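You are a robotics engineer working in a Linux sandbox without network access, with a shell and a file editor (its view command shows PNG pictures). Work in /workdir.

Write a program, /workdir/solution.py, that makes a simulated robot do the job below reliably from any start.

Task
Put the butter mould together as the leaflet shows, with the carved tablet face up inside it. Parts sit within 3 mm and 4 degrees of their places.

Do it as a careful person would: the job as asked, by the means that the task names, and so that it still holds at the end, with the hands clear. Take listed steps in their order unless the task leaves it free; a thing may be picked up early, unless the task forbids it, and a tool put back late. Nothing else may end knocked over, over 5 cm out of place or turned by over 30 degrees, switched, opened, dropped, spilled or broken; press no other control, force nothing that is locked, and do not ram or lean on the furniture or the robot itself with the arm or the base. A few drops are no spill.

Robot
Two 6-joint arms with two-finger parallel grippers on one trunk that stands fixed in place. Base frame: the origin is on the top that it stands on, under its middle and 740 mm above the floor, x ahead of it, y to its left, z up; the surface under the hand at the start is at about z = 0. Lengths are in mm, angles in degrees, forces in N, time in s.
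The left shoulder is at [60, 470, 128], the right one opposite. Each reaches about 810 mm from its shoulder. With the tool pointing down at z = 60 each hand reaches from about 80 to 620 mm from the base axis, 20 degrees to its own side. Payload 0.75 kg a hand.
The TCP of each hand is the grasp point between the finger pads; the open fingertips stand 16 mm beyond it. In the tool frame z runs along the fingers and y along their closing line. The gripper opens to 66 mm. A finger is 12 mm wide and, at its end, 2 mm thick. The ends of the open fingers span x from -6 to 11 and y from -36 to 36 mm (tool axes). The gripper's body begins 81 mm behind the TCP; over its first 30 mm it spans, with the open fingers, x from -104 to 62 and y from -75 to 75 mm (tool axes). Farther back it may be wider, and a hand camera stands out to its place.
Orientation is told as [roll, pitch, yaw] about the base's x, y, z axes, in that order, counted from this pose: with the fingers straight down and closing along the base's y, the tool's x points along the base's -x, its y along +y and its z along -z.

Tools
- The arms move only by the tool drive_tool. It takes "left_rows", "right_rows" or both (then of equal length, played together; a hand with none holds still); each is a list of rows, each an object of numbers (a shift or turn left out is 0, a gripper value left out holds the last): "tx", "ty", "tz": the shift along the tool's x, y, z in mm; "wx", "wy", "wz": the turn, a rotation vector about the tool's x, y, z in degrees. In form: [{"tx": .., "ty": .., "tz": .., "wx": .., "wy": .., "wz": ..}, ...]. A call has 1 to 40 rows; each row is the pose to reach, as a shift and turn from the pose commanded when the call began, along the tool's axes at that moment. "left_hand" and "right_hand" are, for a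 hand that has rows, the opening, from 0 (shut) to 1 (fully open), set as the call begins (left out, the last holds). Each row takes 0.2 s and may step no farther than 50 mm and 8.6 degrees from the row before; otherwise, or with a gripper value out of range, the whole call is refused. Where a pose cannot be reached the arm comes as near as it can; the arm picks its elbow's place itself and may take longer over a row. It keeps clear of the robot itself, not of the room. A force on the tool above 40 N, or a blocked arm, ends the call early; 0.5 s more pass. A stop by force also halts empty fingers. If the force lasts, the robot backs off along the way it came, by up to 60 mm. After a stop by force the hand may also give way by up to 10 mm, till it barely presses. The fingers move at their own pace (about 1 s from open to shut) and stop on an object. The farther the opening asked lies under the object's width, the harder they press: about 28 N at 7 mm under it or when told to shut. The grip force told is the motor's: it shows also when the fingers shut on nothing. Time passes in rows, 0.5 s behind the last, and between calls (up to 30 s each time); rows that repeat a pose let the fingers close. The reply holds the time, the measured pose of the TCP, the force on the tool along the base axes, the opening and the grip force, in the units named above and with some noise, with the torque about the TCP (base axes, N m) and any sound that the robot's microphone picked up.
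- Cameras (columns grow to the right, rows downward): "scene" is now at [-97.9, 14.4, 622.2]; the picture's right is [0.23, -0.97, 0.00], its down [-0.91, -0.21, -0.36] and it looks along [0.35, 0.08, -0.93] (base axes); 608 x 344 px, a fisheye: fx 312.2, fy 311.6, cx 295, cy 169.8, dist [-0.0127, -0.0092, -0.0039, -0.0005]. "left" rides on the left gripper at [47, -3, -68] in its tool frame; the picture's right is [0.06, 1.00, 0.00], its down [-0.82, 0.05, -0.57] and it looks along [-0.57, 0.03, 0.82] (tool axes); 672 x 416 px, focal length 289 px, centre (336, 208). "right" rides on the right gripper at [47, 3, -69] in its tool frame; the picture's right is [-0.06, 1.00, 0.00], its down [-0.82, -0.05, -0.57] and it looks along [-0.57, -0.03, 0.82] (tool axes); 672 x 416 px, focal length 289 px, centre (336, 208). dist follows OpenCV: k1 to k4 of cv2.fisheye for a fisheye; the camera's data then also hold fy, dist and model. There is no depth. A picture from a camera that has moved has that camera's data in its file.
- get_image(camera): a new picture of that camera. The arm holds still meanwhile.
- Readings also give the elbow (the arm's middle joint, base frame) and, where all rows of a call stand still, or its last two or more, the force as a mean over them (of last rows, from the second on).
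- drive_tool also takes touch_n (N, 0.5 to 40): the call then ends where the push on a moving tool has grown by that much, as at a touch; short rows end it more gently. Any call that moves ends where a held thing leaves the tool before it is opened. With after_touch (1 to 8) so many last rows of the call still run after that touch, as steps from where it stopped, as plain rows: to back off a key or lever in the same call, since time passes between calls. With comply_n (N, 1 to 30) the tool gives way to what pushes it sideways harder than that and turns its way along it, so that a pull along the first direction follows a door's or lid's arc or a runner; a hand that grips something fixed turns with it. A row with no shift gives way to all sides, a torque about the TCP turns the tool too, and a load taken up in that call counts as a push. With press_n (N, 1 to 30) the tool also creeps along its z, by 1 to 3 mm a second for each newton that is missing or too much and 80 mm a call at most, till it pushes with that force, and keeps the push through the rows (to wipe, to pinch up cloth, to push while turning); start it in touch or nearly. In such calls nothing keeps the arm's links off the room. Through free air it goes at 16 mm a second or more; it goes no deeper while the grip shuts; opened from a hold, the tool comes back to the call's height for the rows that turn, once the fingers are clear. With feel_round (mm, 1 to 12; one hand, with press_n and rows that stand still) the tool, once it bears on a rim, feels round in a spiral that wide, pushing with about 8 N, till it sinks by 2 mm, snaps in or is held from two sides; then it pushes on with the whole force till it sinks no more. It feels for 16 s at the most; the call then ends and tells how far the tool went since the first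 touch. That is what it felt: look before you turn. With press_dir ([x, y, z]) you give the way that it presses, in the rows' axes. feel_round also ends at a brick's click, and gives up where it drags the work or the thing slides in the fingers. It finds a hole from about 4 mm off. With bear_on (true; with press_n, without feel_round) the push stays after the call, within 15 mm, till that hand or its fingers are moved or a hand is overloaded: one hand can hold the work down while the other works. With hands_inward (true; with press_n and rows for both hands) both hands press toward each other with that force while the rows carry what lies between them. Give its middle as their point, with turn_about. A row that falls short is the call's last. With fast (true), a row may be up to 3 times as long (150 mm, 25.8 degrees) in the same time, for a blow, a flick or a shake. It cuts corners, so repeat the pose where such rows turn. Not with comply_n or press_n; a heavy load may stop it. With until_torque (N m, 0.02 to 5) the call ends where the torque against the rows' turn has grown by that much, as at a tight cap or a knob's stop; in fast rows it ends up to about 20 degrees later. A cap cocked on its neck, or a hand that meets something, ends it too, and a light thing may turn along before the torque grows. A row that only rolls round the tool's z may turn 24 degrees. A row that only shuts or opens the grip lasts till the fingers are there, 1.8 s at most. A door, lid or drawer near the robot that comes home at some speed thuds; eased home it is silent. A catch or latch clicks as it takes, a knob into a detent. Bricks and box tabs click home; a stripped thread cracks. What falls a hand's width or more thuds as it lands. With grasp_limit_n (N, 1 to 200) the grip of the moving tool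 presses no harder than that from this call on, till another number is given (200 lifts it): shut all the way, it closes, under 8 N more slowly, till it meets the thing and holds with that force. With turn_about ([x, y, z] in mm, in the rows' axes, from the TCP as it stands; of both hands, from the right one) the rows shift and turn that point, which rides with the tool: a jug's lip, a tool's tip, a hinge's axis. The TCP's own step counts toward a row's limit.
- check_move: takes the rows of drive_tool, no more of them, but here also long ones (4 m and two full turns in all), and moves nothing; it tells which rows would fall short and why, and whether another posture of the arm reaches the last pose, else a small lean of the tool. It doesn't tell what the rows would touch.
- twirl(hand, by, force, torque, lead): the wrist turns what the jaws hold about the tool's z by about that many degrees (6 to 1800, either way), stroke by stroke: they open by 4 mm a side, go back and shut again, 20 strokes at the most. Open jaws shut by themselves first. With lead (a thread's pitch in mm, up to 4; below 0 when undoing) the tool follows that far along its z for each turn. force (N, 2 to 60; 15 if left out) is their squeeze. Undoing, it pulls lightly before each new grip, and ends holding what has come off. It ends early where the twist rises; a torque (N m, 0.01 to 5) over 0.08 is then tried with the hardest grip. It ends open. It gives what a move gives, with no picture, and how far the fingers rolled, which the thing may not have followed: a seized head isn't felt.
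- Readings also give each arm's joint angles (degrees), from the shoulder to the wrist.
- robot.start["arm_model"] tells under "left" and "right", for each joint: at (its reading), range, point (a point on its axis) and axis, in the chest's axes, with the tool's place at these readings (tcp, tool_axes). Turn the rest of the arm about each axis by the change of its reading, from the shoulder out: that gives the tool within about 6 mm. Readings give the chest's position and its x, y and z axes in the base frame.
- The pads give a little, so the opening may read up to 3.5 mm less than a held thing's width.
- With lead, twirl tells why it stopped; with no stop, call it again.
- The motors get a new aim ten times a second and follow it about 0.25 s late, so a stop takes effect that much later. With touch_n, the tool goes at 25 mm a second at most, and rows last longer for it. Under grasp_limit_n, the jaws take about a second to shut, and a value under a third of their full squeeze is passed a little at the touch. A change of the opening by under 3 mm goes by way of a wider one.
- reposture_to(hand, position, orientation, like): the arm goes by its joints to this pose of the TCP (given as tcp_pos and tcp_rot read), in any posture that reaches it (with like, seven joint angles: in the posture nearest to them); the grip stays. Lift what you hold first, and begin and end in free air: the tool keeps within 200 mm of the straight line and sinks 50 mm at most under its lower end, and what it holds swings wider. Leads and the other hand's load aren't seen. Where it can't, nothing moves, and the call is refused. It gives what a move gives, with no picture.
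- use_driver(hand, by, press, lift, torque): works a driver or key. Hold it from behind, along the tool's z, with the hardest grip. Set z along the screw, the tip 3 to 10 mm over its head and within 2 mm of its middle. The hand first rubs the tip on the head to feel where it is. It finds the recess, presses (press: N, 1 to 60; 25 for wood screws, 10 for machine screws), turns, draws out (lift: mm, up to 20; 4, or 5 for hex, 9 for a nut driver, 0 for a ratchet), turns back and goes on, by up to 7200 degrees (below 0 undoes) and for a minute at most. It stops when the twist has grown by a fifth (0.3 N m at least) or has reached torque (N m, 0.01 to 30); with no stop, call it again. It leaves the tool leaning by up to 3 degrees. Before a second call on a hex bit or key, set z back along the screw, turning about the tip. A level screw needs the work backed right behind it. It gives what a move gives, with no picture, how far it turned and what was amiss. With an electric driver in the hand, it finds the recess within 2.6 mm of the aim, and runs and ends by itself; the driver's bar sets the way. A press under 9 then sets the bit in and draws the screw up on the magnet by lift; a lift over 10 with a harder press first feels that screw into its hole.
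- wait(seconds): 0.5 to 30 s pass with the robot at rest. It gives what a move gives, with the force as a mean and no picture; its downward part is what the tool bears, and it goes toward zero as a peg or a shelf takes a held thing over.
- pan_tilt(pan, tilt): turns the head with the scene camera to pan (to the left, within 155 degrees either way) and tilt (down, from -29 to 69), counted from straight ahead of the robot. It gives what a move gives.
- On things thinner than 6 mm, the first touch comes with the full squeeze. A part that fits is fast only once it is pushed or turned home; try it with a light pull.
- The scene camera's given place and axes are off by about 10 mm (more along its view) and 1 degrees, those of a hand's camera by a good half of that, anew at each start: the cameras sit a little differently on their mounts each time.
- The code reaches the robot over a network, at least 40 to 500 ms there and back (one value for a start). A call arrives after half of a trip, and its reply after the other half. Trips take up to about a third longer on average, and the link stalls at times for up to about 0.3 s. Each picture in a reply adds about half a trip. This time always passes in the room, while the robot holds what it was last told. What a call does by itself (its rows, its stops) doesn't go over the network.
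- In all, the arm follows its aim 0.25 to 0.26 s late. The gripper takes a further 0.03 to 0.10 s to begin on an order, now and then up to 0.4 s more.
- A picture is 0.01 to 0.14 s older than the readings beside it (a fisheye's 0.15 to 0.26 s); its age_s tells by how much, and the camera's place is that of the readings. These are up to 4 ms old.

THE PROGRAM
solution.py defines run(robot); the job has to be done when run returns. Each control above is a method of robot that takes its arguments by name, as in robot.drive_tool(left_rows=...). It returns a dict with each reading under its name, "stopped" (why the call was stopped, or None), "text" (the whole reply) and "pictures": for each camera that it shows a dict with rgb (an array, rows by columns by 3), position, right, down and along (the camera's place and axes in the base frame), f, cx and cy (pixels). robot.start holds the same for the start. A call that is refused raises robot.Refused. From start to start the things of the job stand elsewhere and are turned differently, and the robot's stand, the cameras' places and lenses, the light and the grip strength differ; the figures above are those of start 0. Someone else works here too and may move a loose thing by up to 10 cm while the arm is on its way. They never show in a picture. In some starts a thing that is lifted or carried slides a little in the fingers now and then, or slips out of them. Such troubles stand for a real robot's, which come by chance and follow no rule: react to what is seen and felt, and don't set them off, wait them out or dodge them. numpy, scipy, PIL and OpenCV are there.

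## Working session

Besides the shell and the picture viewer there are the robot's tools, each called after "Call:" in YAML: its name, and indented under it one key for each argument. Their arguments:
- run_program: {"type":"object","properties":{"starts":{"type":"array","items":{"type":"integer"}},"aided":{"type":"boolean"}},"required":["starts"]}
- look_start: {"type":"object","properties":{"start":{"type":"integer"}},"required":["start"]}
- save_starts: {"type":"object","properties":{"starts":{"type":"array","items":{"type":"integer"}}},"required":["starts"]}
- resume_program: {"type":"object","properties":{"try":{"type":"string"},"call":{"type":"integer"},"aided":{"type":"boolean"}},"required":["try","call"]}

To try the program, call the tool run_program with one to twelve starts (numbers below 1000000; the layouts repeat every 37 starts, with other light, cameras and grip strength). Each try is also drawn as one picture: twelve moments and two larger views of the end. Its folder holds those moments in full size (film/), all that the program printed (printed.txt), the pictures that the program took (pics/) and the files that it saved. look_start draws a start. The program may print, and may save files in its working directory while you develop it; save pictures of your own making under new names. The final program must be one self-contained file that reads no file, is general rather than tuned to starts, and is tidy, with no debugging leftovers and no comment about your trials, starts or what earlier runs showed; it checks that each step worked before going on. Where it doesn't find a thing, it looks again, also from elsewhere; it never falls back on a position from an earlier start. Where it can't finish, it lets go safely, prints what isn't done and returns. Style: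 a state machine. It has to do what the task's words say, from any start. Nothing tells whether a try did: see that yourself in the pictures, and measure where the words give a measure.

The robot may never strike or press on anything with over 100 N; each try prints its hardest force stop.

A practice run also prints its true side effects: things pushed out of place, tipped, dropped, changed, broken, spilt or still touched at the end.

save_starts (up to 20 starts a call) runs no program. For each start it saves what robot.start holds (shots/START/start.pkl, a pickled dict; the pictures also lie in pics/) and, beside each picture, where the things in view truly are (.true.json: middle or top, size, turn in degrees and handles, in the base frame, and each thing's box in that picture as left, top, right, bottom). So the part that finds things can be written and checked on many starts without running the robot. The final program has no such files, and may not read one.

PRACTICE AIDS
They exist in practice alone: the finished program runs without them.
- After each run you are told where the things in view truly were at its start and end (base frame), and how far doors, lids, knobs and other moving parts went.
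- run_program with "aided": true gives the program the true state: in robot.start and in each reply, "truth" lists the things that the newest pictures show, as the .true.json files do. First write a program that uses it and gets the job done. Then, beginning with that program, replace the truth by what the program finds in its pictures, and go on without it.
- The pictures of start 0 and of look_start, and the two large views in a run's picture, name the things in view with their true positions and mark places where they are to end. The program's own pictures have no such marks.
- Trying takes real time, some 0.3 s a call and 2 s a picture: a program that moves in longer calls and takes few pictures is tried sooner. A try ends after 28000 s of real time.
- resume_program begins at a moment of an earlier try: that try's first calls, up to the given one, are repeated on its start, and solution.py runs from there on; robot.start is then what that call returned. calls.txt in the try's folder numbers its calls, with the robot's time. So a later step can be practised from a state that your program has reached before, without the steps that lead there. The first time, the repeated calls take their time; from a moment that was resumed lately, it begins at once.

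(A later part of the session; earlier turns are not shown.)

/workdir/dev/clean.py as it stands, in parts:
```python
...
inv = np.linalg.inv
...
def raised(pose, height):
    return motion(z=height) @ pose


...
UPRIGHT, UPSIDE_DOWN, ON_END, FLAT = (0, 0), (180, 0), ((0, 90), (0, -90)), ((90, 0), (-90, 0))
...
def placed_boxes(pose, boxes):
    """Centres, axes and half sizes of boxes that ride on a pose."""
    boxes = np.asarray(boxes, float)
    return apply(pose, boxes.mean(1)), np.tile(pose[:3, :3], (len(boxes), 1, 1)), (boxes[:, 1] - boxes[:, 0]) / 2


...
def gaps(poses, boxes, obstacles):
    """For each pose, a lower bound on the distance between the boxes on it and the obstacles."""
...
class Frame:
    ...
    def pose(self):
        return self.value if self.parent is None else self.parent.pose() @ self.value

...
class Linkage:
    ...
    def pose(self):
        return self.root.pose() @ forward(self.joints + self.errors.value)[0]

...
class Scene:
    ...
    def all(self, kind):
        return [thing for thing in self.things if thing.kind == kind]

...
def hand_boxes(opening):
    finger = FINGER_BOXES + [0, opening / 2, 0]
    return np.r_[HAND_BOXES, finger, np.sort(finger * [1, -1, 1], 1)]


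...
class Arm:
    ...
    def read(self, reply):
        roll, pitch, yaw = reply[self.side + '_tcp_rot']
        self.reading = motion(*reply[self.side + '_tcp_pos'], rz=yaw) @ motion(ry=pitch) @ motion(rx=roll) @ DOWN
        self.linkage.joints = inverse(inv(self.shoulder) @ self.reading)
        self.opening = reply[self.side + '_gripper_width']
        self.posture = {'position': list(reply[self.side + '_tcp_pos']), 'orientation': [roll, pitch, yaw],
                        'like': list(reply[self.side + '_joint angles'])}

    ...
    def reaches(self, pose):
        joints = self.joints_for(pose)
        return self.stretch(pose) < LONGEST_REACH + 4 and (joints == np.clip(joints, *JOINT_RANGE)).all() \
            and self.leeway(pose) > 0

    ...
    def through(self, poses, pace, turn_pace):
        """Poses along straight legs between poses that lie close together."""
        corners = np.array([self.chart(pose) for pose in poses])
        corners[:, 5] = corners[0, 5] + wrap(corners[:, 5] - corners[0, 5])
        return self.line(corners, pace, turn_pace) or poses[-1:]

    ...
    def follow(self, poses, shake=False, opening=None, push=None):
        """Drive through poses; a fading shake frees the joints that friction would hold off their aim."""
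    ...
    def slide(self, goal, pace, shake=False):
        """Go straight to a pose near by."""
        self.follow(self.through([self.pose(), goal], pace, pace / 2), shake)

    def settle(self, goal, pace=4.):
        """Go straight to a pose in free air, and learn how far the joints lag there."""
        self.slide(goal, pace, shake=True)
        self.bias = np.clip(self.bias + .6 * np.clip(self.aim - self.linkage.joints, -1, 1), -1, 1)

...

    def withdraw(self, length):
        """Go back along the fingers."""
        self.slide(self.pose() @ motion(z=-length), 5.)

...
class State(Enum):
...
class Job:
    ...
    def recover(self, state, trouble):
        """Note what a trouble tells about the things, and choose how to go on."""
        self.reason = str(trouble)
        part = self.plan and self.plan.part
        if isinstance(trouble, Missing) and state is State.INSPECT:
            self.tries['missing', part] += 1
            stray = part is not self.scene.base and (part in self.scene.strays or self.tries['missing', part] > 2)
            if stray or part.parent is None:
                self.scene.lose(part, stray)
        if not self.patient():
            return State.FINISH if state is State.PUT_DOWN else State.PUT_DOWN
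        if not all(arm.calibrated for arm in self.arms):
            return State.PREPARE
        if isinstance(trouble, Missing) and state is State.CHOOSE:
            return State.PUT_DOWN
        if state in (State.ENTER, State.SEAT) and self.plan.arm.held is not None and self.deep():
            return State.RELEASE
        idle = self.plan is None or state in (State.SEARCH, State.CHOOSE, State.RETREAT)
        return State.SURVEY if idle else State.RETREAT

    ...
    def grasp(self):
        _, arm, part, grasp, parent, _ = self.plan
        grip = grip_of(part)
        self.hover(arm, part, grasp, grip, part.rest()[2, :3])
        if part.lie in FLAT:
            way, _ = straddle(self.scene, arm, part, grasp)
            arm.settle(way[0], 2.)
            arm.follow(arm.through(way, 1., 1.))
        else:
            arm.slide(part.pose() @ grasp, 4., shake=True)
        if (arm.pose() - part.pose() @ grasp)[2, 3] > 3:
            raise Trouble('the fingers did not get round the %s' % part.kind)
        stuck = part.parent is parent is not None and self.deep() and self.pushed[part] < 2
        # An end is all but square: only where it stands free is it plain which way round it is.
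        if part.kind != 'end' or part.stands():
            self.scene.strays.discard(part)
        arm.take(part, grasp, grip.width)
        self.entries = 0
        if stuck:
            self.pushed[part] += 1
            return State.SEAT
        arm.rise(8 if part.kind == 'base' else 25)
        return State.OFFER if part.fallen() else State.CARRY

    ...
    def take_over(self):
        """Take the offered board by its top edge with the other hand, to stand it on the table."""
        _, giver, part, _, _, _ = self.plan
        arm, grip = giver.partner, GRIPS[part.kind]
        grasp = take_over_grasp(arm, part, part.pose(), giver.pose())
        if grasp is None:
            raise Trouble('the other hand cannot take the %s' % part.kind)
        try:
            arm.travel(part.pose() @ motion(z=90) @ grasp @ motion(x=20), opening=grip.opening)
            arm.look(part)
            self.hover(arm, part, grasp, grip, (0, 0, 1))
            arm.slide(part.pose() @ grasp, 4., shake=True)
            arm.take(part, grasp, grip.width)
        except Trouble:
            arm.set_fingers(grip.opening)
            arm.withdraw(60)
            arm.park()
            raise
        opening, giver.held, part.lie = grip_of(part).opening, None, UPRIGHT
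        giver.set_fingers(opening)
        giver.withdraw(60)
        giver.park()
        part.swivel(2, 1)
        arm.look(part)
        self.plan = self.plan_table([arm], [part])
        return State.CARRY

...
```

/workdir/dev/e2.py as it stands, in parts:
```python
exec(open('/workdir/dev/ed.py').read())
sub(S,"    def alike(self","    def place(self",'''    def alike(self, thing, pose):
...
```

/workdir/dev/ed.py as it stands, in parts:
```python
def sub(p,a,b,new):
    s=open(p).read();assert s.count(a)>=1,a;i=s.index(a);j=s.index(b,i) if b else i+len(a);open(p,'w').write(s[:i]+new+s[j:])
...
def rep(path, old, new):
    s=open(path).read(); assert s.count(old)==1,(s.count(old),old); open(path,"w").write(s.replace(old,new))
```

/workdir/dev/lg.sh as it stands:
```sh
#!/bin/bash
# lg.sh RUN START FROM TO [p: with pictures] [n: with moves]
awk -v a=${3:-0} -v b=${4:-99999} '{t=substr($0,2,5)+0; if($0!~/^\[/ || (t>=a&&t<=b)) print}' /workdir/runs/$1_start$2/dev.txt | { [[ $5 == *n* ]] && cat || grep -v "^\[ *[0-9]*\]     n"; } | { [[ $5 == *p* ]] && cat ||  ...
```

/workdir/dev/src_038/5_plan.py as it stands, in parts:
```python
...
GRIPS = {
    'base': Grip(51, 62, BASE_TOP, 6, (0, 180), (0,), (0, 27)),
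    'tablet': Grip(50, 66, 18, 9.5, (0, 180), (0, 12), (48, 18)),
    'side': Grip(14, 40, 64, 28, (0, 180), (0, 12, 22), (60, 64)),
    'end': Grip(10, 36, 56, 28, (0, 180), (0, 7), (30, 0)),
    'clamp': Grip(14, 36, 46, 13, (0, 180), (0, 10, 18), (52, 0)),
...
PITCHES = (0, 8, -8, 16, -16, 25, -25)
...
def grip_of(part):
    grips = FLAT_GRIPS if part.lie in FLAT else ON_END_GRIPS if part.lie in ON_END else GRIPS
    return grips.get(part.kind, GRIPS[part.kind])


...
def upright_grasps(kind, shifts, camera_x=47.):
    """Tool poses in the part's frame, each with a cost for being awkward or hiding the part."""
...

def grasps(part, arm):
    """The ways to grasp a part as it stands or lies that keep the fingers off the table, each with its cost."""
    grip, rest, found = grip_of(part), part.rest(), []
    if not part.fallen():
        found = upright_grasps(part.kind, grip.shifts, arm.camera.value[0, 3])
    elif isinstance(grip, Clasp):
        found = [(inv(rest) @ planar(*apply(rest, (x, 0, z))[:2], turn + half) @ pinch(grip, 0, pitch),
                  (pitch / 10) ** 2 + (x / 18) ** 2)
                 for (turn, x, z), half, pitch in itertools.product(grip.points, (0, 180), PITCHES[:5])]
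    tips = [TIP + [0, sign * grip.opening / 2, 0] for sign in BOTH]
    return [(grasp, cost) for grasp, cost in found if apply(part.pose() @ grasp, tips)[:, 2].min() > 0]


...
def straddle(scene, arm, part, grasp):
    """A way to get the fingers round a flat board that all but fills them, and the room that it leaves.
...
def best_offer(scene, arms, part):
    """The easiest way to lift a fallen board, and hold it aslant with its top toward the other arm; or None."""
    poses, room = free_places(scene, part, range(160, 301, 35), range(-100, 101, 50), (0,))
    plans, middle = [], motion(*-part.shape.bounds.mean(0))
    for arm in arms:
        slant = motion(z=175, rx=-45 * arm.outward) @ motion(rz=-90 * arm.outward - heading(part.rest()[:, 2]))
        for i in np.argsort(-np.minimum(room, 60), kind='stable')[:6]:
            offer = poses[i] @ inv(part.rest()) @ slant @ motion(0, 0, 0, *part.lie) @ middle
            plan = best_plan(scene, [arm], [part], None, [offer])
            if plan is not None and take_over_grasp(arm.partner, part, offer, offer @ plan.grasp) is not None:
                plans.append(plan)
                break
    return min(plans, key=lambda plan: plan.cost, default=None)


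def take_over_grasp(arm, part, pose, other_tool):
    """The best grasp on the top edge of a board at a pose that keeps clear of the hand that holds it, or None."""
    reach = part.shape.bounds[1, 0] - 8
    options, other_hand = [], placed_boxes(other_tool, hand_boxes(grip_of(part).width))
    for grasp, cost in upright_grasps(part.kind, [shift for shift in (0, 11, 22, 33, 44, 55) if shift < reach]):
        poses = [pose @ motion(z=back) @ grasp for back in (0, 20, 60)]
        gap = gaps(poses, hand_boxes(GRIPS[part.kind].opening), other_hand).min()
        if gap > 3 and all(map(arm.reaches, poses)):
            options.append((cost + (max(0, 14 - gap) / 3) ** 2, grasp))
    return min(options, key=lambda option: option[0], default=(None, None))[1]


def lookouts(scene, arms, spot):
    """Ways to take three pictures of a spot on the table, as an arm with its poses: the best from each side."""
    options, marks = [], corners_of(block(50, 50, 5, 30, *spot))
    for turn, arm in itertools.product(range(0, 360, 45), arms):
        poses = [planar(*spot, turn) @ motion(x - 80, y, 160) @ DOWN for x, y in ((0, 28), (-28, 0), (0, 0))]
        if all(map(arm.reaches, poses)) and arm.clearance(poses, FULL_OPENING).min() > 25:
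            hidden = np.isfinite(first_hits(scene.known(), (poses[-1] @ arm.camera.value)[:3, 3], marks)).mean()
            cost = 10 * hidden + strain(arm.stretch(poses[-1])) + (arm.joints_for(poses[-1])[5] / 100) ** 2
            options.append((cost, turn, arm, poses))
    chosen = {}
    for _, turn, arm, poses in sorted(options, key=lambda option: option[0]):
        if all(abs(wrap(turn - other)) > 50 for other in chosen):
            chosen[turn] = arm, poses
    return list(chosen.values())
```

```bash
cd /workdir; python3 - <<'E'
exec(open('/workdir/dev/ed.py').read())
rep(J,"""        if isinstance(trouble, Missing) and state is State.CHOOSE:
            return State.PUT_DOWN
""","""        if state is State.CHOOSE and any(arm.held is not None for arm in self.arms):
            return State.PUT_DOWN
""")
rep(J,"""        if part.lie in FLAT:
            way, _ = straddle(self.scene, arm, part, grasp)
            arm.settle(way[0], 2.)
            arm.follow(arm.through(way, 1., 1.))
        else:
            arm.slide(part.pose() @ grasp, 4., shake=True)
        if (arm.pose() - part.pose() @ grasp)[2, 3] > 3:
""","""        if part.lie in FLAT:
            way, _ = straddle(self.scene, arm, part, grasp)
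            arm.settle(way[0], 2.)
            arm.follow(arm.through(way, 1., 1.))
        else:
            way = [part.pose() @ grasp]
            arm.slide(way[0], 4., shake=True)
        if not arm.sinks_to(way[-1]):
""")
rep(A,"""    def withdraw(self, length):
""","""    def sinks_to(self, goal):
        \"\"\"Whether the tool gets as low as its goal; if friction holds it up, it is led on by what is missing.\"\"\"
        short = self.pose()[2, 3] - goal[2, 3]
        if 2 < short < 7:
            self.slide(raised(goal, -short), 1.5)
        return self.pose()[2, 3] - goal[2, 3] < 3

    def withdraw(self, length):
""")
rep(P,"""                 for (turn, x, z), half, pitch in itertools.product(grip.points, (0, 180), PITCHES[:5])]
""","""                 for (turn, x, z), half, pitch in itertools.product(grip.points, (0, 180), PITCHES[:5])]
        found = [(grasp, cost) for grasp, cost in found if max(room for *_, room in second_grasps(part, grasp)) > 7]
""")
rep(P,"""def grasps(part, arm):
""","""def second_grasps(part, hold):
    \"\"\"Grasps on a board's top edge, each with its cost and its room beside a hand that has this hold.\"\"\"
    found = upright_grasps(part.kind, [shift for shift in range(0, 56, 11) if shift < part.shape.bounds[1, 0] - 8])
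    poses = [raised(grasp, back) for grasp, _ in found for back in (0, 20, 60)]
    rooms = gaps(poses, hand_boxes(GRIPS[part.kind].opening), placed_boxes(hold, hand_boxes(grip_of(part).width)))
    return [(grasp, cost, room) for (grasp, cost), room in zip(found, rooms.reshape(-1, 3).min(1))]


def grasps(part, arm):
""")
sub(P,"def take_over_grasp(","def lookouts(",'''def take_over_grasp(arm, part, pose, hold):
    """The best grasp on the top edge of a board at a pose that keeps clear of the other hand's hold, or None."""
    options = [(cost + (max(0, 14 - room) / 3) ** 2, grasp) for grasp, cost, room in second_grasps(part, hold)
               if room > 1 and all(arm.reaches(pose @ raised(grasp, back)) for back in (0, 20, 60))]
    return min(options, key=lambda option: option[0], default=(None, None))[1]


''')
rep(P,"take_over_grasp(arm.partner, part, offer, offer @ plan.grasp)","take_over_grasp(arm.partner, part, offer, plan.grasp)")
rep(J,"take_over_grasp(arm, part, part.pose(), giver.pose())","take_over_grasp(arm, part, part.pose(), inv(part.value))")
E
cat dev/ed.py; grep -n -A8 "^def take_over_grasp" dev/src/5_plan.py; grep -h "does not sit right" runs/038_*/printed.txt runs/035_*/printed.txt runs/025_*/printed.txt; grep -c "does not sit right" runs/038_*/dev.txt
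```

```text
def sub(p,a,b,new):
    s=open(p).read();assert s.count(a)>=1,a;i=s.index(a);j=s.index(b,i) if b else i+len(a);open(p,'w').write(s[:i]+new+s[j:])
G,B,S,A,P,J=[f'/workdir/dev/src/{n}.py' for n in('1_geometry','2_belief','3_survey','4_arm','5_plan','6_job')];H='/workdir/dev/hook.py'

def rep(path, old, new):
    s=open(path).read(); assert s.count(old)==1,(s.count(old),old); open(path,"w").write(s.replace(old,new))
318:def take_over_grasp(arm, part, pose, hold):
319-    """The best grasp on the top edge of a board at a pose that keeps clear of the other hand's hold, or None."""
320-    options = [(cost + (max(0, 14 - room) / 3) ** 2, grasp) for grasp, cost, room in second_grasps(part, hold)
321-               if room > 1 and all(arm.reaches(pose @ raised(grasp, back)) for back in (0, 20, 60))]
322-    return min(options, key=lambda option: option[0], default=(None, None))[1]
323-
324-
325-def lookouts(scene, arms, spot):
326-    """Ways to take three pictures of a spot on the table, as an arm with its poses: the best from each side."""
497s CHECK end the side does not sit right
680s CHECK end the side does not sit right
353s CHECK end the side does not sit right
runs/038_start118/dev.txt:0
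runs/038_start123/dev.txt:0
runs/038_start124/dev.txt:1
runs/038_start125/dev.txt:1
runs/038_start126/dev.txt:0
runs/038_start127/dev.txt:0
runs/038_start128/dev.txt:0
runs/038_start129/dev.txt:0
runs/038_start130/dev.txt:0
runs/038_start132/dev.txt:0
runs/038_start139/dev.txt:0
runs/038_start151/dev.txt:0
```

```bash
cd /workdir; W=230 dev/lg.sh 038 124 425 560 p | head -40; echo; W=230 dev/lg.sh 038 125 610 740 p | head -40
```

```text
[ 425] HEAD 51 call 227 (0.2s) base:286/0.95 sh:365/0.91 eh:128/0.90 ramm:106/0.92 tabl:55/0.67 clam:99/0.98 clam:84/0.88 side:133/0.91 side:152/0.84 end:44/0.89 end:42/0.80
[ 425] CHOOSE call 227
[ 425] plan left end cost 0.7 grasp [ 5. -0. 44. 13. -0. 180.] at [488. 241. 6.] seat [-54. 0. 27. 0. 0. 90.]
[ 425] INSPECT call 227 left end w 66.3
[ 431] pic 52 call 229 (1.3s) base:99/0.67 sh:50/0.41 eh:221/0.90 ramm:77/0.76 clam:54/0.65 side:103/0.84 side:84/0.89 end:59/0.86 *end:90/0.90 [ 0.2 -2.7 -1.2 -1.6 -0.7 0.1]
[ 431] plan left end cost 0.7 grasp [ 5. -0. 44. 13. -0. 180.] at [490. 241. 5.] seat [-54. 0. 27. 0. 0. 90.]
[ 431] GRASP call 229 left end w 66.3
[ 438] pic 53 call 232 (1.2s) base:16/0.86 eh:248/0.98 end:104/0.92 *end:157/0.80 [-0.9 1.6 -0.4 1.4 1.4 -0.6]
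[ 443] pic 54 call 234 (0.2s) base:20/0.85 eh:256/0.97 ramm:20/0.81 clam:30/0.53 end:103/0.83 *end:151/0.80 [-0.5 -0.1 -0.3 0.3 0.2 -0.1]
[ 449] TAKE left end miss [-0.2 0.7 -0.6 -0. 0.1 0.3] w 9.0 F [ 2. -1. 7.]
[ 451] CARRY call 238 left end w 9.0
[ 456] pic 55 call 240 (1.1s) *end:211/0.76 *base:107/0.77 tabl:61/0.90 side:268/0.88 side:179/0.91 [ 0.6 0.2 2. 0.4 -0.7 0.4] [ 0.2 -0. 0.1 0. -0. 0. ]
[ 456] in hand [-0.1 0. -1.4 0.3 0.6 -0.4] errors [ 0.5 -0.5 0.2 -1.6 -0.4 -3. ]
[ 456] AIM call 240 left end w 9.0
[ 461] pic 56 call 242 (0.9s) *end:211/0.72 *base:69/0.67 tabl:85/0.91 side:198/0.85 side:164/0.94 [ 0. -0. -0. -0. -0.1 -0. ] [ 0.2 0. 0.3 -0. -0.1 0. ]
[ 461] AIMED end (1, -1) [ 3. -3.5 65. ] tilt 11 err [-1.3 0.4 -0.7]
[ 461] ENTER call 242 left end w 9.0
[ 476] pic 57 call 247 (1.1s) *end:161/0.80 *base:66/0.79 tabl:59/0.98 side:75/0.74 side:212/0.82 [-0. -0.2 0.1 -0.3 0.1 -0. ] [-0.1 -0.4 0.3 -0. -0. -0.1]
[ 476] touch [ 1.1 0.1 24.3 -0.4 -0.1 -0.1] [24.3 24.3 24.4 24.3] true [ 1.3 -0.9 25. ] tilt 1 err [-0.4 0.3 -0.7]
[ 476] SEAT call 247 left end w 9.0
[ 484] pic 58 call 252 (2.0s) *end:90/0.69 *base:29/0.92 tabl:37/1.00 clam:12/0.92 side:95/0.75 side:229/0.76 [-0.7 -0. -0.3 -0. 1.7 0.2] [-0.1 0.3 -0. 0.1 -0.1 0.4]
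[ 484] touch [-1.9 0.1 -1. -0.3 2.3 -0.3] [ 0.3 0.2 -2.2 -2.3] true [-0.9 -0.4 0. ] tilt 0 err [ 0. 0. -1.]
[ 484] RESULT end RELEASE looks 2 true [-0.9 -0.4 0. ] tilt 0 err [ 0. 0. -1.] [-1.9 0.1 -1. -0.3 2.3 -0.3] hand [ 0.7 -0. -1.2 -0.1 -1.1 -0.4]
[ 484] RELEASE call 252 left end w 9.0
[ 491] CHECK call 255 left end w 36.2
[ 493] pic 59 call 257 (0.5s) *base:403/0.83 ramm:105/0.75 tabl:49/0.95 clam:131/0.75 side:180/0.87 side:336/0.91 *end:87/0.85 [-0.7 -0.2 0.2 0.1 -0.9 -0.2] [ 0.2 -0.7 -0.2 -0. -0. -0.3]
[ 495] pic 60 call 259 (0.4s) *base:213/0.92 ramm:114/0.75 tabl:60/0.96 clam:143/0.72 side:213/0.88 side:330/0.92 *end:115/0.90 [ 0.2 -0.3 -0.1 -0. -0.2 -0.1] [ 0.2 0.3 0.1 0. -0.1 0.1]
[ 497] pic 61 call 261 (0.3s) *base:381/0.78 ramm:105/0.77 tabl:37/0.95 clam:132/0.76 side:215/0.88 side:261/0.89 *end:77/0.90 [ 0.4 0.4 0.1 -0.1 -0.3 0.2] [-0.4 0.1 -0.3 0.1 0. 0.1]
[ 497] SEATED end [-0.8 -0.3 0.2 -0.1 -0.1 -0.2] true [-0.9 -0.4 0. ] tilt 0 err [0. 0.1 0.2] others [1. 9.2 0.4]
[ 497] RECOVER call 261 left end w 65.8 Trouble('the side does not sit right')
[ 497] RETREAT call 261 left end w 65.8
[ 502] SURVEY call 264
[ 507] HEAD 62 call 266 (0.2s) base:260/0.89 sh:366/0.93 eh:150/0.89 ramm:106/0.91 tabl:61/0.58 clam:99/0.98 clam:84/0.88 side:176/0.90 side:146/0.87 end:45/0.94 end:54/0.89
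[ 507] CHOOSE call 266
[ 507] plan right side cost 1.4 grasp [-20. 0. 52. 0. -8. 0.] at [210. -45. 19.] seat [ 0. -33. 19. 0. 0. 0.]
[ 507] INSPECT call 266 right side w 65.8
[ 513] pic 63 call 268 (0.6s) *base:160/0.78 sh:171/0.97 tabl:91/0.91 clam:104/0.89 clam:48/0.90 *side:301/0.84 side:228/0.95 end:105/0.88 [-0.5 1.2 0.4 0.7 -0.1 0.1] [-0.6 0.8 0.6 0.1 -0.1 0.1]
[ 513] plan right side cost 1.4 grasp [-20. 0. 52. 0. -8. 0.] at [210. -45. 19.] seat [ 0. -33. 19. 0. 0. 0.]
[ 513] GRASP call 268 right side w 65.8
[ 519] pic 64 call 271 (0.4s) base:94/0.93 sh:20/0.82 tabl:88/0.92 clam:34/0.49 *side:214/0.94 side:103/0.96 end:127/0.75 [ 0.1 0.2 0.1 0. -0.1 -0.1]

[ 612] pic 72 call 265 (0.5s) base:146/0.81 sh:400/0.92 eh:237/0.97 clam:21/0.75 clam:54/0.63 side:105/0.82 side:123/0.92 end:12/0.92 *end:73/0.97 [ 0.1 1.3 -0.3 0.1 -0.1 -0. ]
[ 612] plan left end cost 0.6 grasp [ 5. -0. 44. 13. -0. 180.] at [433. 474. 6.] seat [54. 0. 27. 0. 0. 90.]
[ 612] GRASP call 265 left end w 65.9
[ 619] pic 73 call 268 (0.4s) base:148/0.77 sh:295/0.88 eh:272/1.00 *end:134/0.92 [ 0.4 0.3 0.3 -0.1 0. -0.2]
[ 626] TAKE left end miss [-0.3 1.4 -1.9 0.1 0.1 0.1] w 9.2 F [2. 1. 7.]
[ 628] CARRY call 272 left end w 9.2
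[ 633] pic 74 call 274 (1.0s) *end:123/0.89 *base:66/0.92 tabl:70/0.59 clam:110/0.95 side:222/0.93 side:241/0.96 end:96/0.90 [-0.5 -0.3 1.1 -0.2 0.3 0.2] [-0.2 0.2 -0.1 0. -0. 0.1]
[ 633] in hand [-0.2 0.1 0.9 -0.3 -0.3 -0.1] errors [ 0.6 0.1 0.2 -2.5 0.6 -4.4]
[ 633] AIM call 274 left end w 9.2
[ 639] pic 75 call 276 (0.9s) *end:123/0.86 *base:34/0.73 tabl:93/0.60 clam:16/1.00 side:215/0.93 side:291/0.92 end:74/0.94 [0. 0.1 0. 0.1 0. 0. ] [ 0.3 0.1 -0.2 0. -0. 0. ]
[ 639] AIMED end (1, 1) [ 2. 2. 64.] tilt 11 err [ 0. 0.1 -0.5]
[ 639] ENTER call 276 left end w 9.2
[ 655] pic 76 call 281 (0.9s) *end:88/0.91 *base:95/0.92 tabl:69/0.80 side:37/0.68 side:322/0.90 end:21/1.00 [ 0.4 -0.2 0.2 -0.2 -1.2 -0.2] [-0.4 -0.6 0.4 -0.1 0.1 0.1]
[ 655] touch [ 2.3 -0.2 23.2 -0.4 -1.2 0.1] [22.6 22.5 23.9 23.8] true [ 2. 0. 24.] tilt 1 err [-0.5 0. -0.8]
[ 655] SEAT call 281 left end w 9.2
[ 665] pic 77 call 286 (1.0s) *end:62/0.85 *base:31/0.97 tabl:62/0.88 side:66/0.89 side:313/0.88 [-0.7 0. -0.2 0.1 1.3 0. ] [ 0.4 0. -0.1 0.1 -0.1 -0.3]
[ 665] touch [ 0.5 -0.6 -0.7 -0.7 1.8 0.3] [ 0.3 0.2 -1.7 -1.8] true [2. 0. 0.] tilt 1 err [-0.8 -0.3 -0.8]
[ 665] RESULT end RELEASE looks 2 true [2. 0. 0.] tilt 1 err [-0.8 -0.3 -0.8] [ 0.5 -0.6 -0.7 -0.7 1.8 0.3] hand [-0.3 0.1 1. -0.3 -0.4 0. ]
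[ 665] RELEASE call 286 left end w 9.2
[ 673] CHECK call 289 left end w 36.3
[ 674] pic 78 call 291 (0.6s) *base:283/0.95 ramm:81/0.94 tabl:71/0.78 clam:47/0.98 side:148/0.93 side:332/0.98 end:48/0.81 *end:63/0.89 [-0.2 -0.5 -0.2 0. -0.5 -0.1] [ 0.3 -0.3 0.9 0.1 0. 0.1]
[ 677] pic 79 call 293 (0.4s) *base:82/0.91 ramm:103/0.95 tabl:109/0.78 clam:22/1.00 side:207/0.89 side:362/0.94 end:84/0.82 *end:86/0.87 [ 0.3 0.2 -0.7 -0.1 -0.1 0. ] [-0.3 0.3 -0.5 0. -0. 0. ]
[ 680] pic 80 call 295 (0.3s) *base:319/0.90 ramm:37/0.97 tabl:42/0.92 clam:75/0.85 side:155/0.95 side:304/0.95 end:12/0.71 *end:58/0.99 [ 0. -0.3 0.4 -0.2 -0.1 -0.1] [ 0.1 -0.2 0.2 -0. -0. -0. ]
[ 680] SEATED end [ 0.4 -0.7 -1.6 -0.6 0.3 -0.3] true [1. 0. 0.] tilt 0 err [-0.5 -0.4 -1.6] others [ 0.8 11.5 1.1 1.3]
[ 680] RECOVER call 295 left end w 66.1 Trouble('the side does not sit right')
[ 680] RETREAT call 295 left end w 66.1
[ 686] SURVEY call 298
[ 690] HEAD 81 call 300 (0.2s) base:197/0.95 sh:286/0.94 eh:154/0.97 ramm:121/0.82 tabl:18/0.58 clam:99/0.97 clam:99/0.83 side:114/0.76 side:130/0.72 end:47/0.80 end:34/0.75
[ 690] CHOOSE call 300
[ 690] plan left side cost 1.5 grasp [ 20. -0. 52. 13. -0. 180.] at [362. 135. 19.] seat [ 0. 33. 19. 0. 0. 180.]
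[ 690] INSPECT call 300 left side w 66.1
[ 696] pic 82 call 302 (0.5s) *base:123/0.95 sh:25/0.91 eh:69/0.89 ramm:236/0.87 tabl:91/0.92 side:223/0.89 *side:293/0.94 end:111/0.92 end:63/0.91 [ 0.5 0.3 -0.3 0. 0. 0.1] [-0.5 -0.3 -0.3 -0.1 -0. 0.1]
[ 696] plan left side cost 1.5 grasp [ 20. -0. 52. 13. -0. 180.] at [362. 135. 19.] seat [ 0. 33. 19. 0. 0. 180.]
[ 696] GRASP call 302 left side w 66.1
[ 702] pic 83 call 305 (0.4s) base:84/0.93 eh:51/0.88 ramm:127/0.83 tabl:96/0.86 side:108/0.99 *side:220/0.91 end:111/0.72 end:51/0.92 [ 0.4 -0.3 0.2 -0. -0.1 -0. ]
[ 710] TAKE left side miss [-0.8 -0.3 -0.6 -0. -0.2 0.1] w 13.6 F [-0. -1. 8.]
[ 710] SEAT call 308 left side w 13.6
[ 715] pic 84 call 311 (1.1s) *side:162/0.77 *base:54/0.94 eh:31/0.95 tabl:24/0.79 side:39/0.98 end:111/0.94 end:24/0.55 [-0.5 -0. -0.1 -0. -0.4 0.1] [-0.4 -0.3 0.2 -0.1 -0.1 -0. ]
[ 715] touch [-0.3 0.4 -0.6 0.2 -0. 0.1] [-0.7 -0.6 -0.5 -0.5] true [0. 0. 0.] tilt 0 err [-0.3 0.3 -0.6]
[ 715] RESULT side RELEASE looks 3 true [0. 0. 0.] tilt 0 err [-0.3 0.3 -0.6] [-0.3 0.4 -0.6 0.2 -0. 0.1] hand [-0.1 -0. 0.7 -0. 0.6 -0.1]
```

```bash
cd /workdir; cat dev/src/2_belief.py
```

```text
# ---------------------------------------------------------------- what is believed

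ON_TABLE = (60, 60, .2, .1, .1, 10)


class Belief:
    """The joint covariance of all small errors; the nodes hold the estimates themselves."""

    def __init__(self):
        self.cov = np.zeros((0, 0))
        self.nodes = []

    def add(self, node, sigma):
        size = len(self.cov)
        self.cov = np.pad(self.cov, (0, len(sigma)))
        self.nodes.append(node)
        index = slice(size, size + len(sigma))
        self.cov[index, index] = np.diag(np.square(sigma))
        return index

    def nudge(self, change):
        for node in self.nodes:
            node.nudge(change[node.index])

    def snapshot(self):
        return [node.value for node in self.nodes], self.cov.copy()

    def restore(self, snapshot):
        self.cov = snapshot[1].copy()
        for node, value in zip(self.nodes, snapshot[0]):
            node.value = value


class Offsets:
    """Unknown numbers, such as the errors of an arm's joint readings."""

    def __init__(self, belief, sigma):
        self.value = np.zeros(len(sigma))
        self.index = belief.add(self, sigma)

    def nudge(self, change):
        self.value = self.value + change


class Frame:
    """An uncertain pose that rides on its parent frame, or on the table if it has none."""

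    def __init__(self, belief, parent, value, sigma):
        self.belief, self.parent, self.value = belief, parent, value
        self.index = belief.add(self, sigma)

    def pose(self):
        return self.value if self.parent is None else self.parent.pose() @ self.value

    def twists(self):
        """How the frame moves with each error of the belief."""
        out = np.zeros((6, len(self.belief.cov))) if self.parent is None else self.parent.twists()
        out[:, self.index] += adjoint(self.pose())
        return out

    def nudge(self, change):
        self.value = self.value @ motion(*change)

    def loosen(self, sigma, pivot=np.eye(4)):
        """Add doubt, given along and about the axes of a pivot in the frame."""
        spread = adjoint(pivot) * sigma
        self.belief.cov[self.index, self.index] += spread @ spread.T

    def fade(self, keep, sigma):
        """Forget all but a share of what is known about a passing error."""
        self.belief.cov[self.index] *= keep
        self.belief.cov[:, self.index] *= keep
        self.value = motion(*six(self.value) * keep)
        self.loosen(np.multiply(sigma, np.sqrt(1 - keep ** 2)))

    def attach(self, parent, value, sigma, pivot=np.eye(4)):
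        self.belief.cov[self.index] = self.belief.cov[:, self.index] = 0
        self.parent, self.value = parent, value
        self.loosen(sigma, pivot)

    def rides_on(self, other):
        return self is other or isinstance(self.parent, Frame) and self.parent.rides_on(other)


class Body(Frame):
    """A thing on the table."""

    def __init__(self, belief, kind, parent, value, sigma):
        super().__init__(belief, parent, value, sigma)
        self.kind, self.shape = kind, SHAPES[kind]
        self.lie, self.grooves = UPRIGHT, 0.

    def fallen(self):
        return self.lie != UPRIGHT

    def stands(self):
        """Whether it stands square in a seat or on the table itself."""
        return self.parent is not None or self.value[2, 2] > .998 and self.value[2, 3] < 3

    def rest(self):
        return self.shape.resting(self.lie)

    def footprint(self):
        return self.pose() @ inv(self.rest())

    def lay(self, pose):
        """Take it to be near this pose: resting on the table if it all but does, or else on other things."""
        self.lie = max((UPRIGHT, UPSIDE_DOWN) + ON_END + FLAT, key=lambda lie: motion(0, 0, 0, *lie)[2] @ pose[2])
        self.grooves = 0.
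        foot = pose @ inv(self.rest())
        resting = planar(*foot[:2, 3], heading(foot[:, 0])) @ self.rest()
        if norm(apply(pose - resting, corners_of(self.shape.bounds)), axis=1).max() < 6:
            self.attach(None, resting, ON_TABLE, inv(self.rest()))
        else:
            self.attach(None, pose, (3, 3, 3, 4, 4, 4), motion(*self.shape.bounds.mean(0)))

    def swivel(self, angle, slide):
        """Allow for a held part having turned about the line between the finger pads."""
        angle *= {'rammer': 2.5, 'clamp': 1.7}.get(self.kind, 1)
        self.loosen((slide, slide / 5, slide, angle / 10, angle, angle / 10), inv(self.value) @ motion(z=7))

    def jog(self):
        """Allow for a shift that nobody has told of: on the table, in a seat or in the fingers."""
        if self.parent is None:
            self.loosen((8, 8, 0, 0, 0, 4), inv(self.rest()))
        elif isinstance(self.parent, Body):
            self.loosen((2, 2, 4, 4, 3, 2))
            self.parent.jog()
        else:
            self.loosen((0, 0, 6, 0, 0, 0))
            self.swivel(2.5 if self.kind == 'end' else 6, 1.5)


class Linkage:
    """An arm from shoulder to tool, at its joint readings plus their unknown errors."""

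    def __init__(self, belief, shoulder):
        self.root = Frame(belief, None, shoulder, (4, 4, 4, .4, .4, .4))
        self.errors = Offsets(belief, (2, 2.5, 2.5, 3, 3, 3))
        self.joints = np.zeros(6)

    def pose(self):
        return self.root.pose() @ forward(self.joints + self.errors.value)[0]

    def twists(self):
        out = self.root.twists()
        out[:, self.errors.index] += adjoint(self.root.pose()) @ forward(self.joints + self.errors.value)[1]
        return out


class Camera(Frame):
    """A pinhole or fisheye camera with an uncertain mount and focal length."""

    def __init__(self, belief, parent, value, sigma, picture):
        super().__init__(belief, parent, value, sigma)
        self.zoom = Offsets(belief, (1.,))
        self.focal = np.array([picture['f'], picture.get('fy', picture['f'])])
        self.centre = np.array([picture['cx'], picture['cy']])
        self.fisheye = picture['dist'] if picture.get('model') == 'fisheye' else None

    def scale(self):
        return self.focal * (1 + self.zoom.value / 100)

    def pixels(self, points):
        """Pixels of points in the camera's own frame."""
        if self.fisheye is None:
            plane = points[..., :2] / np.maximum(points[..., 2:], 1)
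        else:
            radius = norm(points[..., :2], axis=-1, keepdims=True) + 1e-9
            angle = np.arctan2(radius, points[..., 2:])
            plane = points[..., :2] / radius * angle * np.polyval(np.r_[self.fisheye[::-1], 1], angle ** 2)
        return plane * self.scale() + self.centre

    def project(self, points):
        return self.pixels(apply(inv(self.pose()), points))

    def tie(self, frame, sigma):
        """Note that the frame was found in this camera's picture, and so shares its errors."""
        points = frame.pose()[:3, 3] + [(x, y, 0) for x in (-40, 40) for y in (-40, 40)] * 2
        slopes = edge_samples(self, None, points, np.repeat(np.eye(3)[:2], 4, 0), INNER).slope
        rows = slopes[:, :6] @ (frame.twists() - self.twists())
        rows[:, self.zoom.index] += slopes[:, 6:]
        spread = self.belief.cov @ rows.T
        self.belief.cov = self.belief.cov - spread @ inv(rows @ spread + sigma ** 2 * np.eye(8)) @ spread.T


def camera_pose(picture):
    pose = np.eye(4)
    u, _, v = np.linalg.svd(np.c_[picture['right'], picture['down'], picture['along']])
    pose[:3, :3], pose[:3, 3] = u @ v, picture['position']
    return pose


# ---------------------------------------------------------------- fitting edges in a picture

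INNER, OUTLINE, FINGER = range(3)
Samples = namedtuple('Samples', 'owner pixel normal slope kind weight')
Sight = namedtuple('Sight', 'count share')


def sample(image, pixels):
    return cv2.remap(image, (pixels - .5).astype(np.float32), None, cv2.INTER_LINEAR,
                     borderMode=cv2.BORDER_REPLICATE)


class Picture:
    """Gradients and colour cues of a camera picture; the mask marks what the fingers hide."""

    def __init__(self, rgb, mask=None):
        self.rgb = cv2.GaussianBlur(rgb.astype(np.float32), (0, 0), .7)
        self.mask = np.zeros(rgb.shape[:2], bool) if mask is None else mask
        self.dx, self.dy = cv2.Sobel(self.rgb, -1, 1, 0, scale=1 / 8), cv2.Sobel(self.rgb, -1, 0, 1, scale=1 / 8)
        red, green, _ = cv2.split(self.rgb)
        self.light = self.rgb.mean(2)
        self.warmth = (red - green) / (red + green + 10)

    def shows(self, pixels):
        height, width = self.mask.shape
        u, v = np.moveaxis(pixels, -1, 0)
        inside = (u > 2) & (u < width - 2) & (v > 2) & (v < height - 2)
        return inside & ~self.mask[np.clip(v, 0, height - 1).astype(int), np.clip(u, 0, width - 1).astype(int)]

    def edges(self, samples, reach, keep=8):
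        """Offsets and strengths of the likeliest edges along each sample's normal."""
        step = .5 if reach < 10 else 1.
        side = int(2 / step)
        along = np.arange(-np.ceil(reach / step) - side, np.ceil(reach / step) + side + 1) * step
        normal = samples.normal[:, None].astype(np.float32)
        tangent = normal[..., ::-1] * np.float32([-1, 1])
        line = samples.pixel[:, None] + along[:, None] * normal
        dx, dy = (sum(sample(d, line + o * tangent) for o in (-1.3, 0, 1.3)) / 3 for d in (self.dx, self.dy))
        across = norm(dx * normal[..., :1] + dy * normal[..., 1:], axis=-1)
        astray = norm(dx * tangent[..., :1] + dy * tangent[..., 1:], axis=-1)[:, side:-side]
        light, warmth = sample(self.light, line), sample(self.warmth, line)
        before, here, after = (across[:, side + o:across.shape[1] - side + o] for o in (-1, 0, 1))
        strength = ramp((here - .7 * astray) / np.sqrt(light[:, side:-side] + 6), .2, 1.6)
        inner, outer = np.s_[:, :-2 * side], np.s_[:, 2 * side:]
        cue = np.choose(samples.kind[:, None], [
            ramp(np.minimum(warmth[inner], warmth[outer]), -.1, .02),
            ramp(warmth[inner] - warmth[outer], -.02, .15),
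            ramp(light[outer] / (light[inner] + 5), 1.2, 2) * ramp(light[outer], 45, 95)])
        strength *= (.08 + .92 * cue) * ((here > before) & (here >= after)) * self.shows(line[:, side:-side])
        bend = np.minimum(before - 2 * here + after, -1e-6)
        offset = along[side:-side] + step / 2 * np.clip((before - after) / bend, -1, 1)
        best = np.argsort(-strength, axis=1)[:, :keep]
        return np.take_along_axis(offset, best, 1), np.take_along_axis(strength, best, 1)


def first_hits(bodies, origin, targets):
    hits = np.full(len(targets), np.inf)
    for body in bodies:
        back = inv(body.pose())
        hits = np.minimum(hits, body.shape.first_hit(apply(back, origin), apply(back, targets)))
    return hits


def edge_samples(camera, owner, points, directions, kind):
    """Pixels and normals of edge points, and how far a motion of their owner shifts them."""
    pixel = camera.project(points)
    shifts = np.stack([(camera.project(points + .01 * axis) - pixel) / .01 for axis in np.eye(3)], -1)
    tangent = np.einsum('nij,nj->ni', shifts, directions)
    normal = tangent[:, ::-1] * [1, -1] / (norm(tangent, axis=1, keepdims=True) + 1e-9)
    pull = np.einsum('ni,nij->nj', normal, shifts)
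    zoom = ((pixel - camera.centre) * normal).sum(1) / 100
    slope = np.c_[pull, np.radians(np.cross(points, pull)), zoom]
    return Samples(owner, pixel, normal, slope, np.full(len(points), kind), np.ones(len(points)))


def body_samples(camera, picture, bodies, wanted, spacing):
    """The edge points of the wanted bodies that the picture should show."""
    eye, found = camera.pose(), []
    for owner, body in enumerate(wanted):
        pose, shape = body.pose(), body.shape
        local = apply(inv(eye) @ pose, shape.points)
        pixel = camera.pixels(local)
        pace = norm(camera.pixels(apply(inv(eye) @ pose, shape.points + shape.directions)) - pixel, axis=1)
        keep = (local[:, 2] > 20) & picture.shows(pixel) & (shape.rank * spacing < pace)
        keep &= pace > .25 * camera.focal[0] / norm(local, axis=1)
        viewpoint = (inv(pose) @ eye)[:3, 3]
        found.append((np.full(keep.sum(), owner), apply(pose, shape.points[keep]),
                      apply(pose, shape.seen_from(viewpoint, keep)), shape.directions[keep] @ pose[:3, :3].T,
                      shape.edge[keep] + 1000 * owner, shape.mirrors(viewpoint, keep) @ pose[:3, :3].T))
    owner, sharp, points, directions, edge, mirror = map(np.concatenate, zip(*found))
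    seen = first_hits(bodies, eye[:3, 3], sharp) > 1 - .5 / norm(sharp - eye[:3, 3], axis=1)
    samples = edge_samples(camera, owner[seen], points[seen], directions[seen], INNER)
    aside = 2.5 * samples.slope[:, :3] / (samples.slope[:, :3] ** 2).sum(1, keepdims=True)
    ahead, behind = (np.isinf(first_hits(bodies, eye[:3, 3], sharp[seen] + s * aside)) for s in (1, -1))
    colder = np.where(ahead | behind, np.where(ahead, 1, -1), np.sign((samples.slope[:, :3] * mirror[seen]).sum(1)))
    sign = np.where(colder < 0, -1, 1)[:, None]
    _, line, lengths = np.unique(edge[seen], return_inverse=True, return_counts=True)
    return samples._replace(normal=samples.normal * sign, slope=samples.slope * sign,
                            kind=np.where(colder, OUTLINE, INNER), weight=2 / (1 + lengths[line] / 10))


def agreement(misses, strength, width):
    return strength * np.exp(-.5 * (misses / width) ** 2)


def likely_starts(gain, start, offset, strength, worth, doubt, blur, random):
    """Guesses at the whitened errors, spread over the directions that move the edges most."""
    few = random.permutation(len(gain))[:350]
    gain, offset = gain[few], offset[few] - (gain[few] @ start)[:, None]
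    span = int(abs(offset).max()) + 8
    misses = offset[:, None] - np.arange(-span, span + 1)[:, None]
    table = np.log(.15 + agreement(misses, strength[few, None], blur).max(-1))
    table *= worth[few, None] / worth[few].mean()
    axes = np.linalg.svd(gain, full_matrices=False)[2][:7]
    seeds = np.zeros((1, len(start)))
    for spread, keep in ((1.25, 40), (.3, 20), (.15, 10)):
        guesses = np.repeat(seeds, 2400 // len(seeds), 0)
        guesses = guesses + random.normal(0, spread * doubt, (len(guesses), len(axes))) @ axes
        cells = np.clip(np.rint(guesses @ gain.T) + span, 0, 2 * span).astype(int)
        score = table[np.arange(len(few)), cells].sum(1) - ((guesses + start) ** 2).sum(1)
        order, seeds = np.argsort(-score)[:400], []
        while len(order) and len(seeds) < keep:
            seeds.append(guesses[order[0]])
            order = order[np.std((guesses[order] - seeds[-1]) @ gain[:60].T, axis=1) > blur * .6]
        seeds = np.array(seeds)
    return np.r_[start[None], start + seeds]


def best_alignment(gain, guesses, offset, strength, worth, widths):
    """Refine the guesses side by side; gives the best one with each sample's weight and vote."""
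    for width in widths:
        votes = agreement(offset - (guesses @ gain.T)[..., None], strength, width)
        weights = votes / (votes.sum(-1, keepdims=True) + .3) * .4 * worth[:, None] / width ** 2
        information = (gain.T * weights.sum(-1)[:, None]) @ gain + np.eye(gain.shape[1])
        guesses = np.linalg.solve(information, ((weights * offset).sum(-1) @ gain)[..., None])[..., 0]
    votes = agreement(offset - (guesses @ gain.T)[..., None], strength, widths[-1]).max(-1)
    best = np.argmax(.4 * np.log(.15 + votes) @ worth - .5 * (guesses ** 2).sum(1))
    return guesses[best], weights[best].sum(-1), votes[best]


def fit(camera, picture, frames, collect):
    """Move the estimates until the frames' edges, as collected, lie on the picture's; tells how well they do."""
    belief, random = camera.belief, np.random.default_rng(0)
    change, solution = np.zeros(len(belief.cov)), np.zeros(6 * len(frames) + 1)
    model_error = np.diag(np.square([.12, .12, .12, .08, .08, .08] * len(frames) + [.01]))
    for turn in range(7):
        samples = collect()
        if len(samples.owner) < 12:
            return {frame: Sight(0, 0.) for frame in frames}
        links, slopes = np.zeros((len(solution), len(change))), np.zeros((len(samples.owner), len(solution)))
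        links[-1, camera.zoom.index], slopes[:, -1] = 1, samples.slope[:, 6]
        for i, frame in enumerate(frames):
            own, pose = samples.owner == i, frame.pose()
            links[6 * i:6 * i + 6] = adjoint(inv(pose)) @ (frame.twists() - camera.twists())
            slopes[own, 6 * i:6 * i + 6] = samples.slope[own, :6] @ adjoint(pose)
        root = np.linalg.cholesky(links @ belief.cov @ links.T + model_error)
        gain, doubt = slopes @ root, .3 ** turn
        wide = np.percentile(norm(gain, axis=1), 80) * doubt
        offset, strength = picture.edges(samples, np.clip(3.2 * wide + 1, 3, 90))
        offset = offset + (slopes @ links @ change)[:, None]
        guesses, blur = solution[None], max(1.3, wide / 5)
        if wide > 1.5:
            guesses = likely_starts(gain, solution, offset, strength, samples.weight, doubt, blur, random)
        widths = np.geomspace(blur * 1.3, .7, 8)
        solution, weights, votes = best_alignment(gain, guesses, offset, strength, samples.weight, widths)
        carry = belief.cov @ links.T @ inv(root).T
        step = carry @ solution - change
        belief.nudge(step)
        change += step
        if wide < 1.5 and np.percentile(abs(slopes @ links @ step), 90) < .5:
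            break
    learnt = np.eye(len(solution)) - inv((gain.T * weights) @ gain + np.eye(len(solution)))
    counts = np.bincount(samples.owner, minlength=len(frames))
    found, whole = (np.bincount(samples.owner, samples.weight * hit, len(frames)) for hit in (votes > .12, 1))
    belief.cov = belief.cov - carry @ learnt @ carry.T
    return dict(zip(frames, map(Sight, counts, found / np.maximum(whole, 1))))


def match(camera, picture, bodies, group, needed=(), spacing=3.5, least=.3):
    """Learn from a picture by fitting those of a group that show in it; tells how well each was seen."""
    belief, sights = camera.belief, dict.fromkeys(group, Sight(0, 0.))
    before = belief.snapshot()
    counts = np.bincount(body_samples(camera, picture, bodies, group, spacing).owner, minlength=len(group))
    wanted = [body for body, count in zip(group, counts) if count >= 12 or body in needed]
    while wanted:
        sights.update(fit(camera, picture, wanted, lambda: body_samples(camera, picture, bodies, wanted, spacing)))
        kept = [body for body in wanted if sights[body].share >= least]
        if kept == wanted:
            break
        belief.restore(before)
        wanted = kept
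    return sights


def pooled(sights, thing):
    """How well a thing was seen, together with all that it carries."""
    own = [sight for body, sight in sights.items() if body.rides_on(thing)]
    count = sum(sight.count for sight in own)
    return Sight(count, sum(sight.count * sight.share for sight in own) / max(count, 1))


def observe(camera, picture, bodies, needed):
    """Match the bodies. Where a needed one or a part in it fits badly, try if a shift explains the picture better."""
    belief, sights = camera.belief, {}

    def try_shift(thing, group, start, good, gain, least):
        first, kept = pooled(sights, thing), belief.snapshot()
        if first.share < good:
            belief.restore(start)
            thing.jog()
            trial = match(camera, picture, bodies, group, [thing])
            second = pooled(trial, thing)
            if second.share > max(first.share + gain, least) and second.count > .6 * first.count:
                sights.update(trial)
            else:
                belief.restore(kept)

    for in_hand in (True, False):
        group = [body for body in bodies if body.rides_on(camera.parent) == in_hand]
        if group:
            before = belief.snapshot()
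            sights.update(match(camera, picture, bodies, group, needed))
            for thing in [thing for thing in needed if thing in group]:
                try_shift(thing, group, before, *(.93, .06, .5) if in_hand else (.8, .1, .78))
    for body in bodies:
        if body.parent in needed and sights[body].count > 60:
            try_shift(body, [body], belief.snapshot(), .7, .2, .8)
    return sights
```

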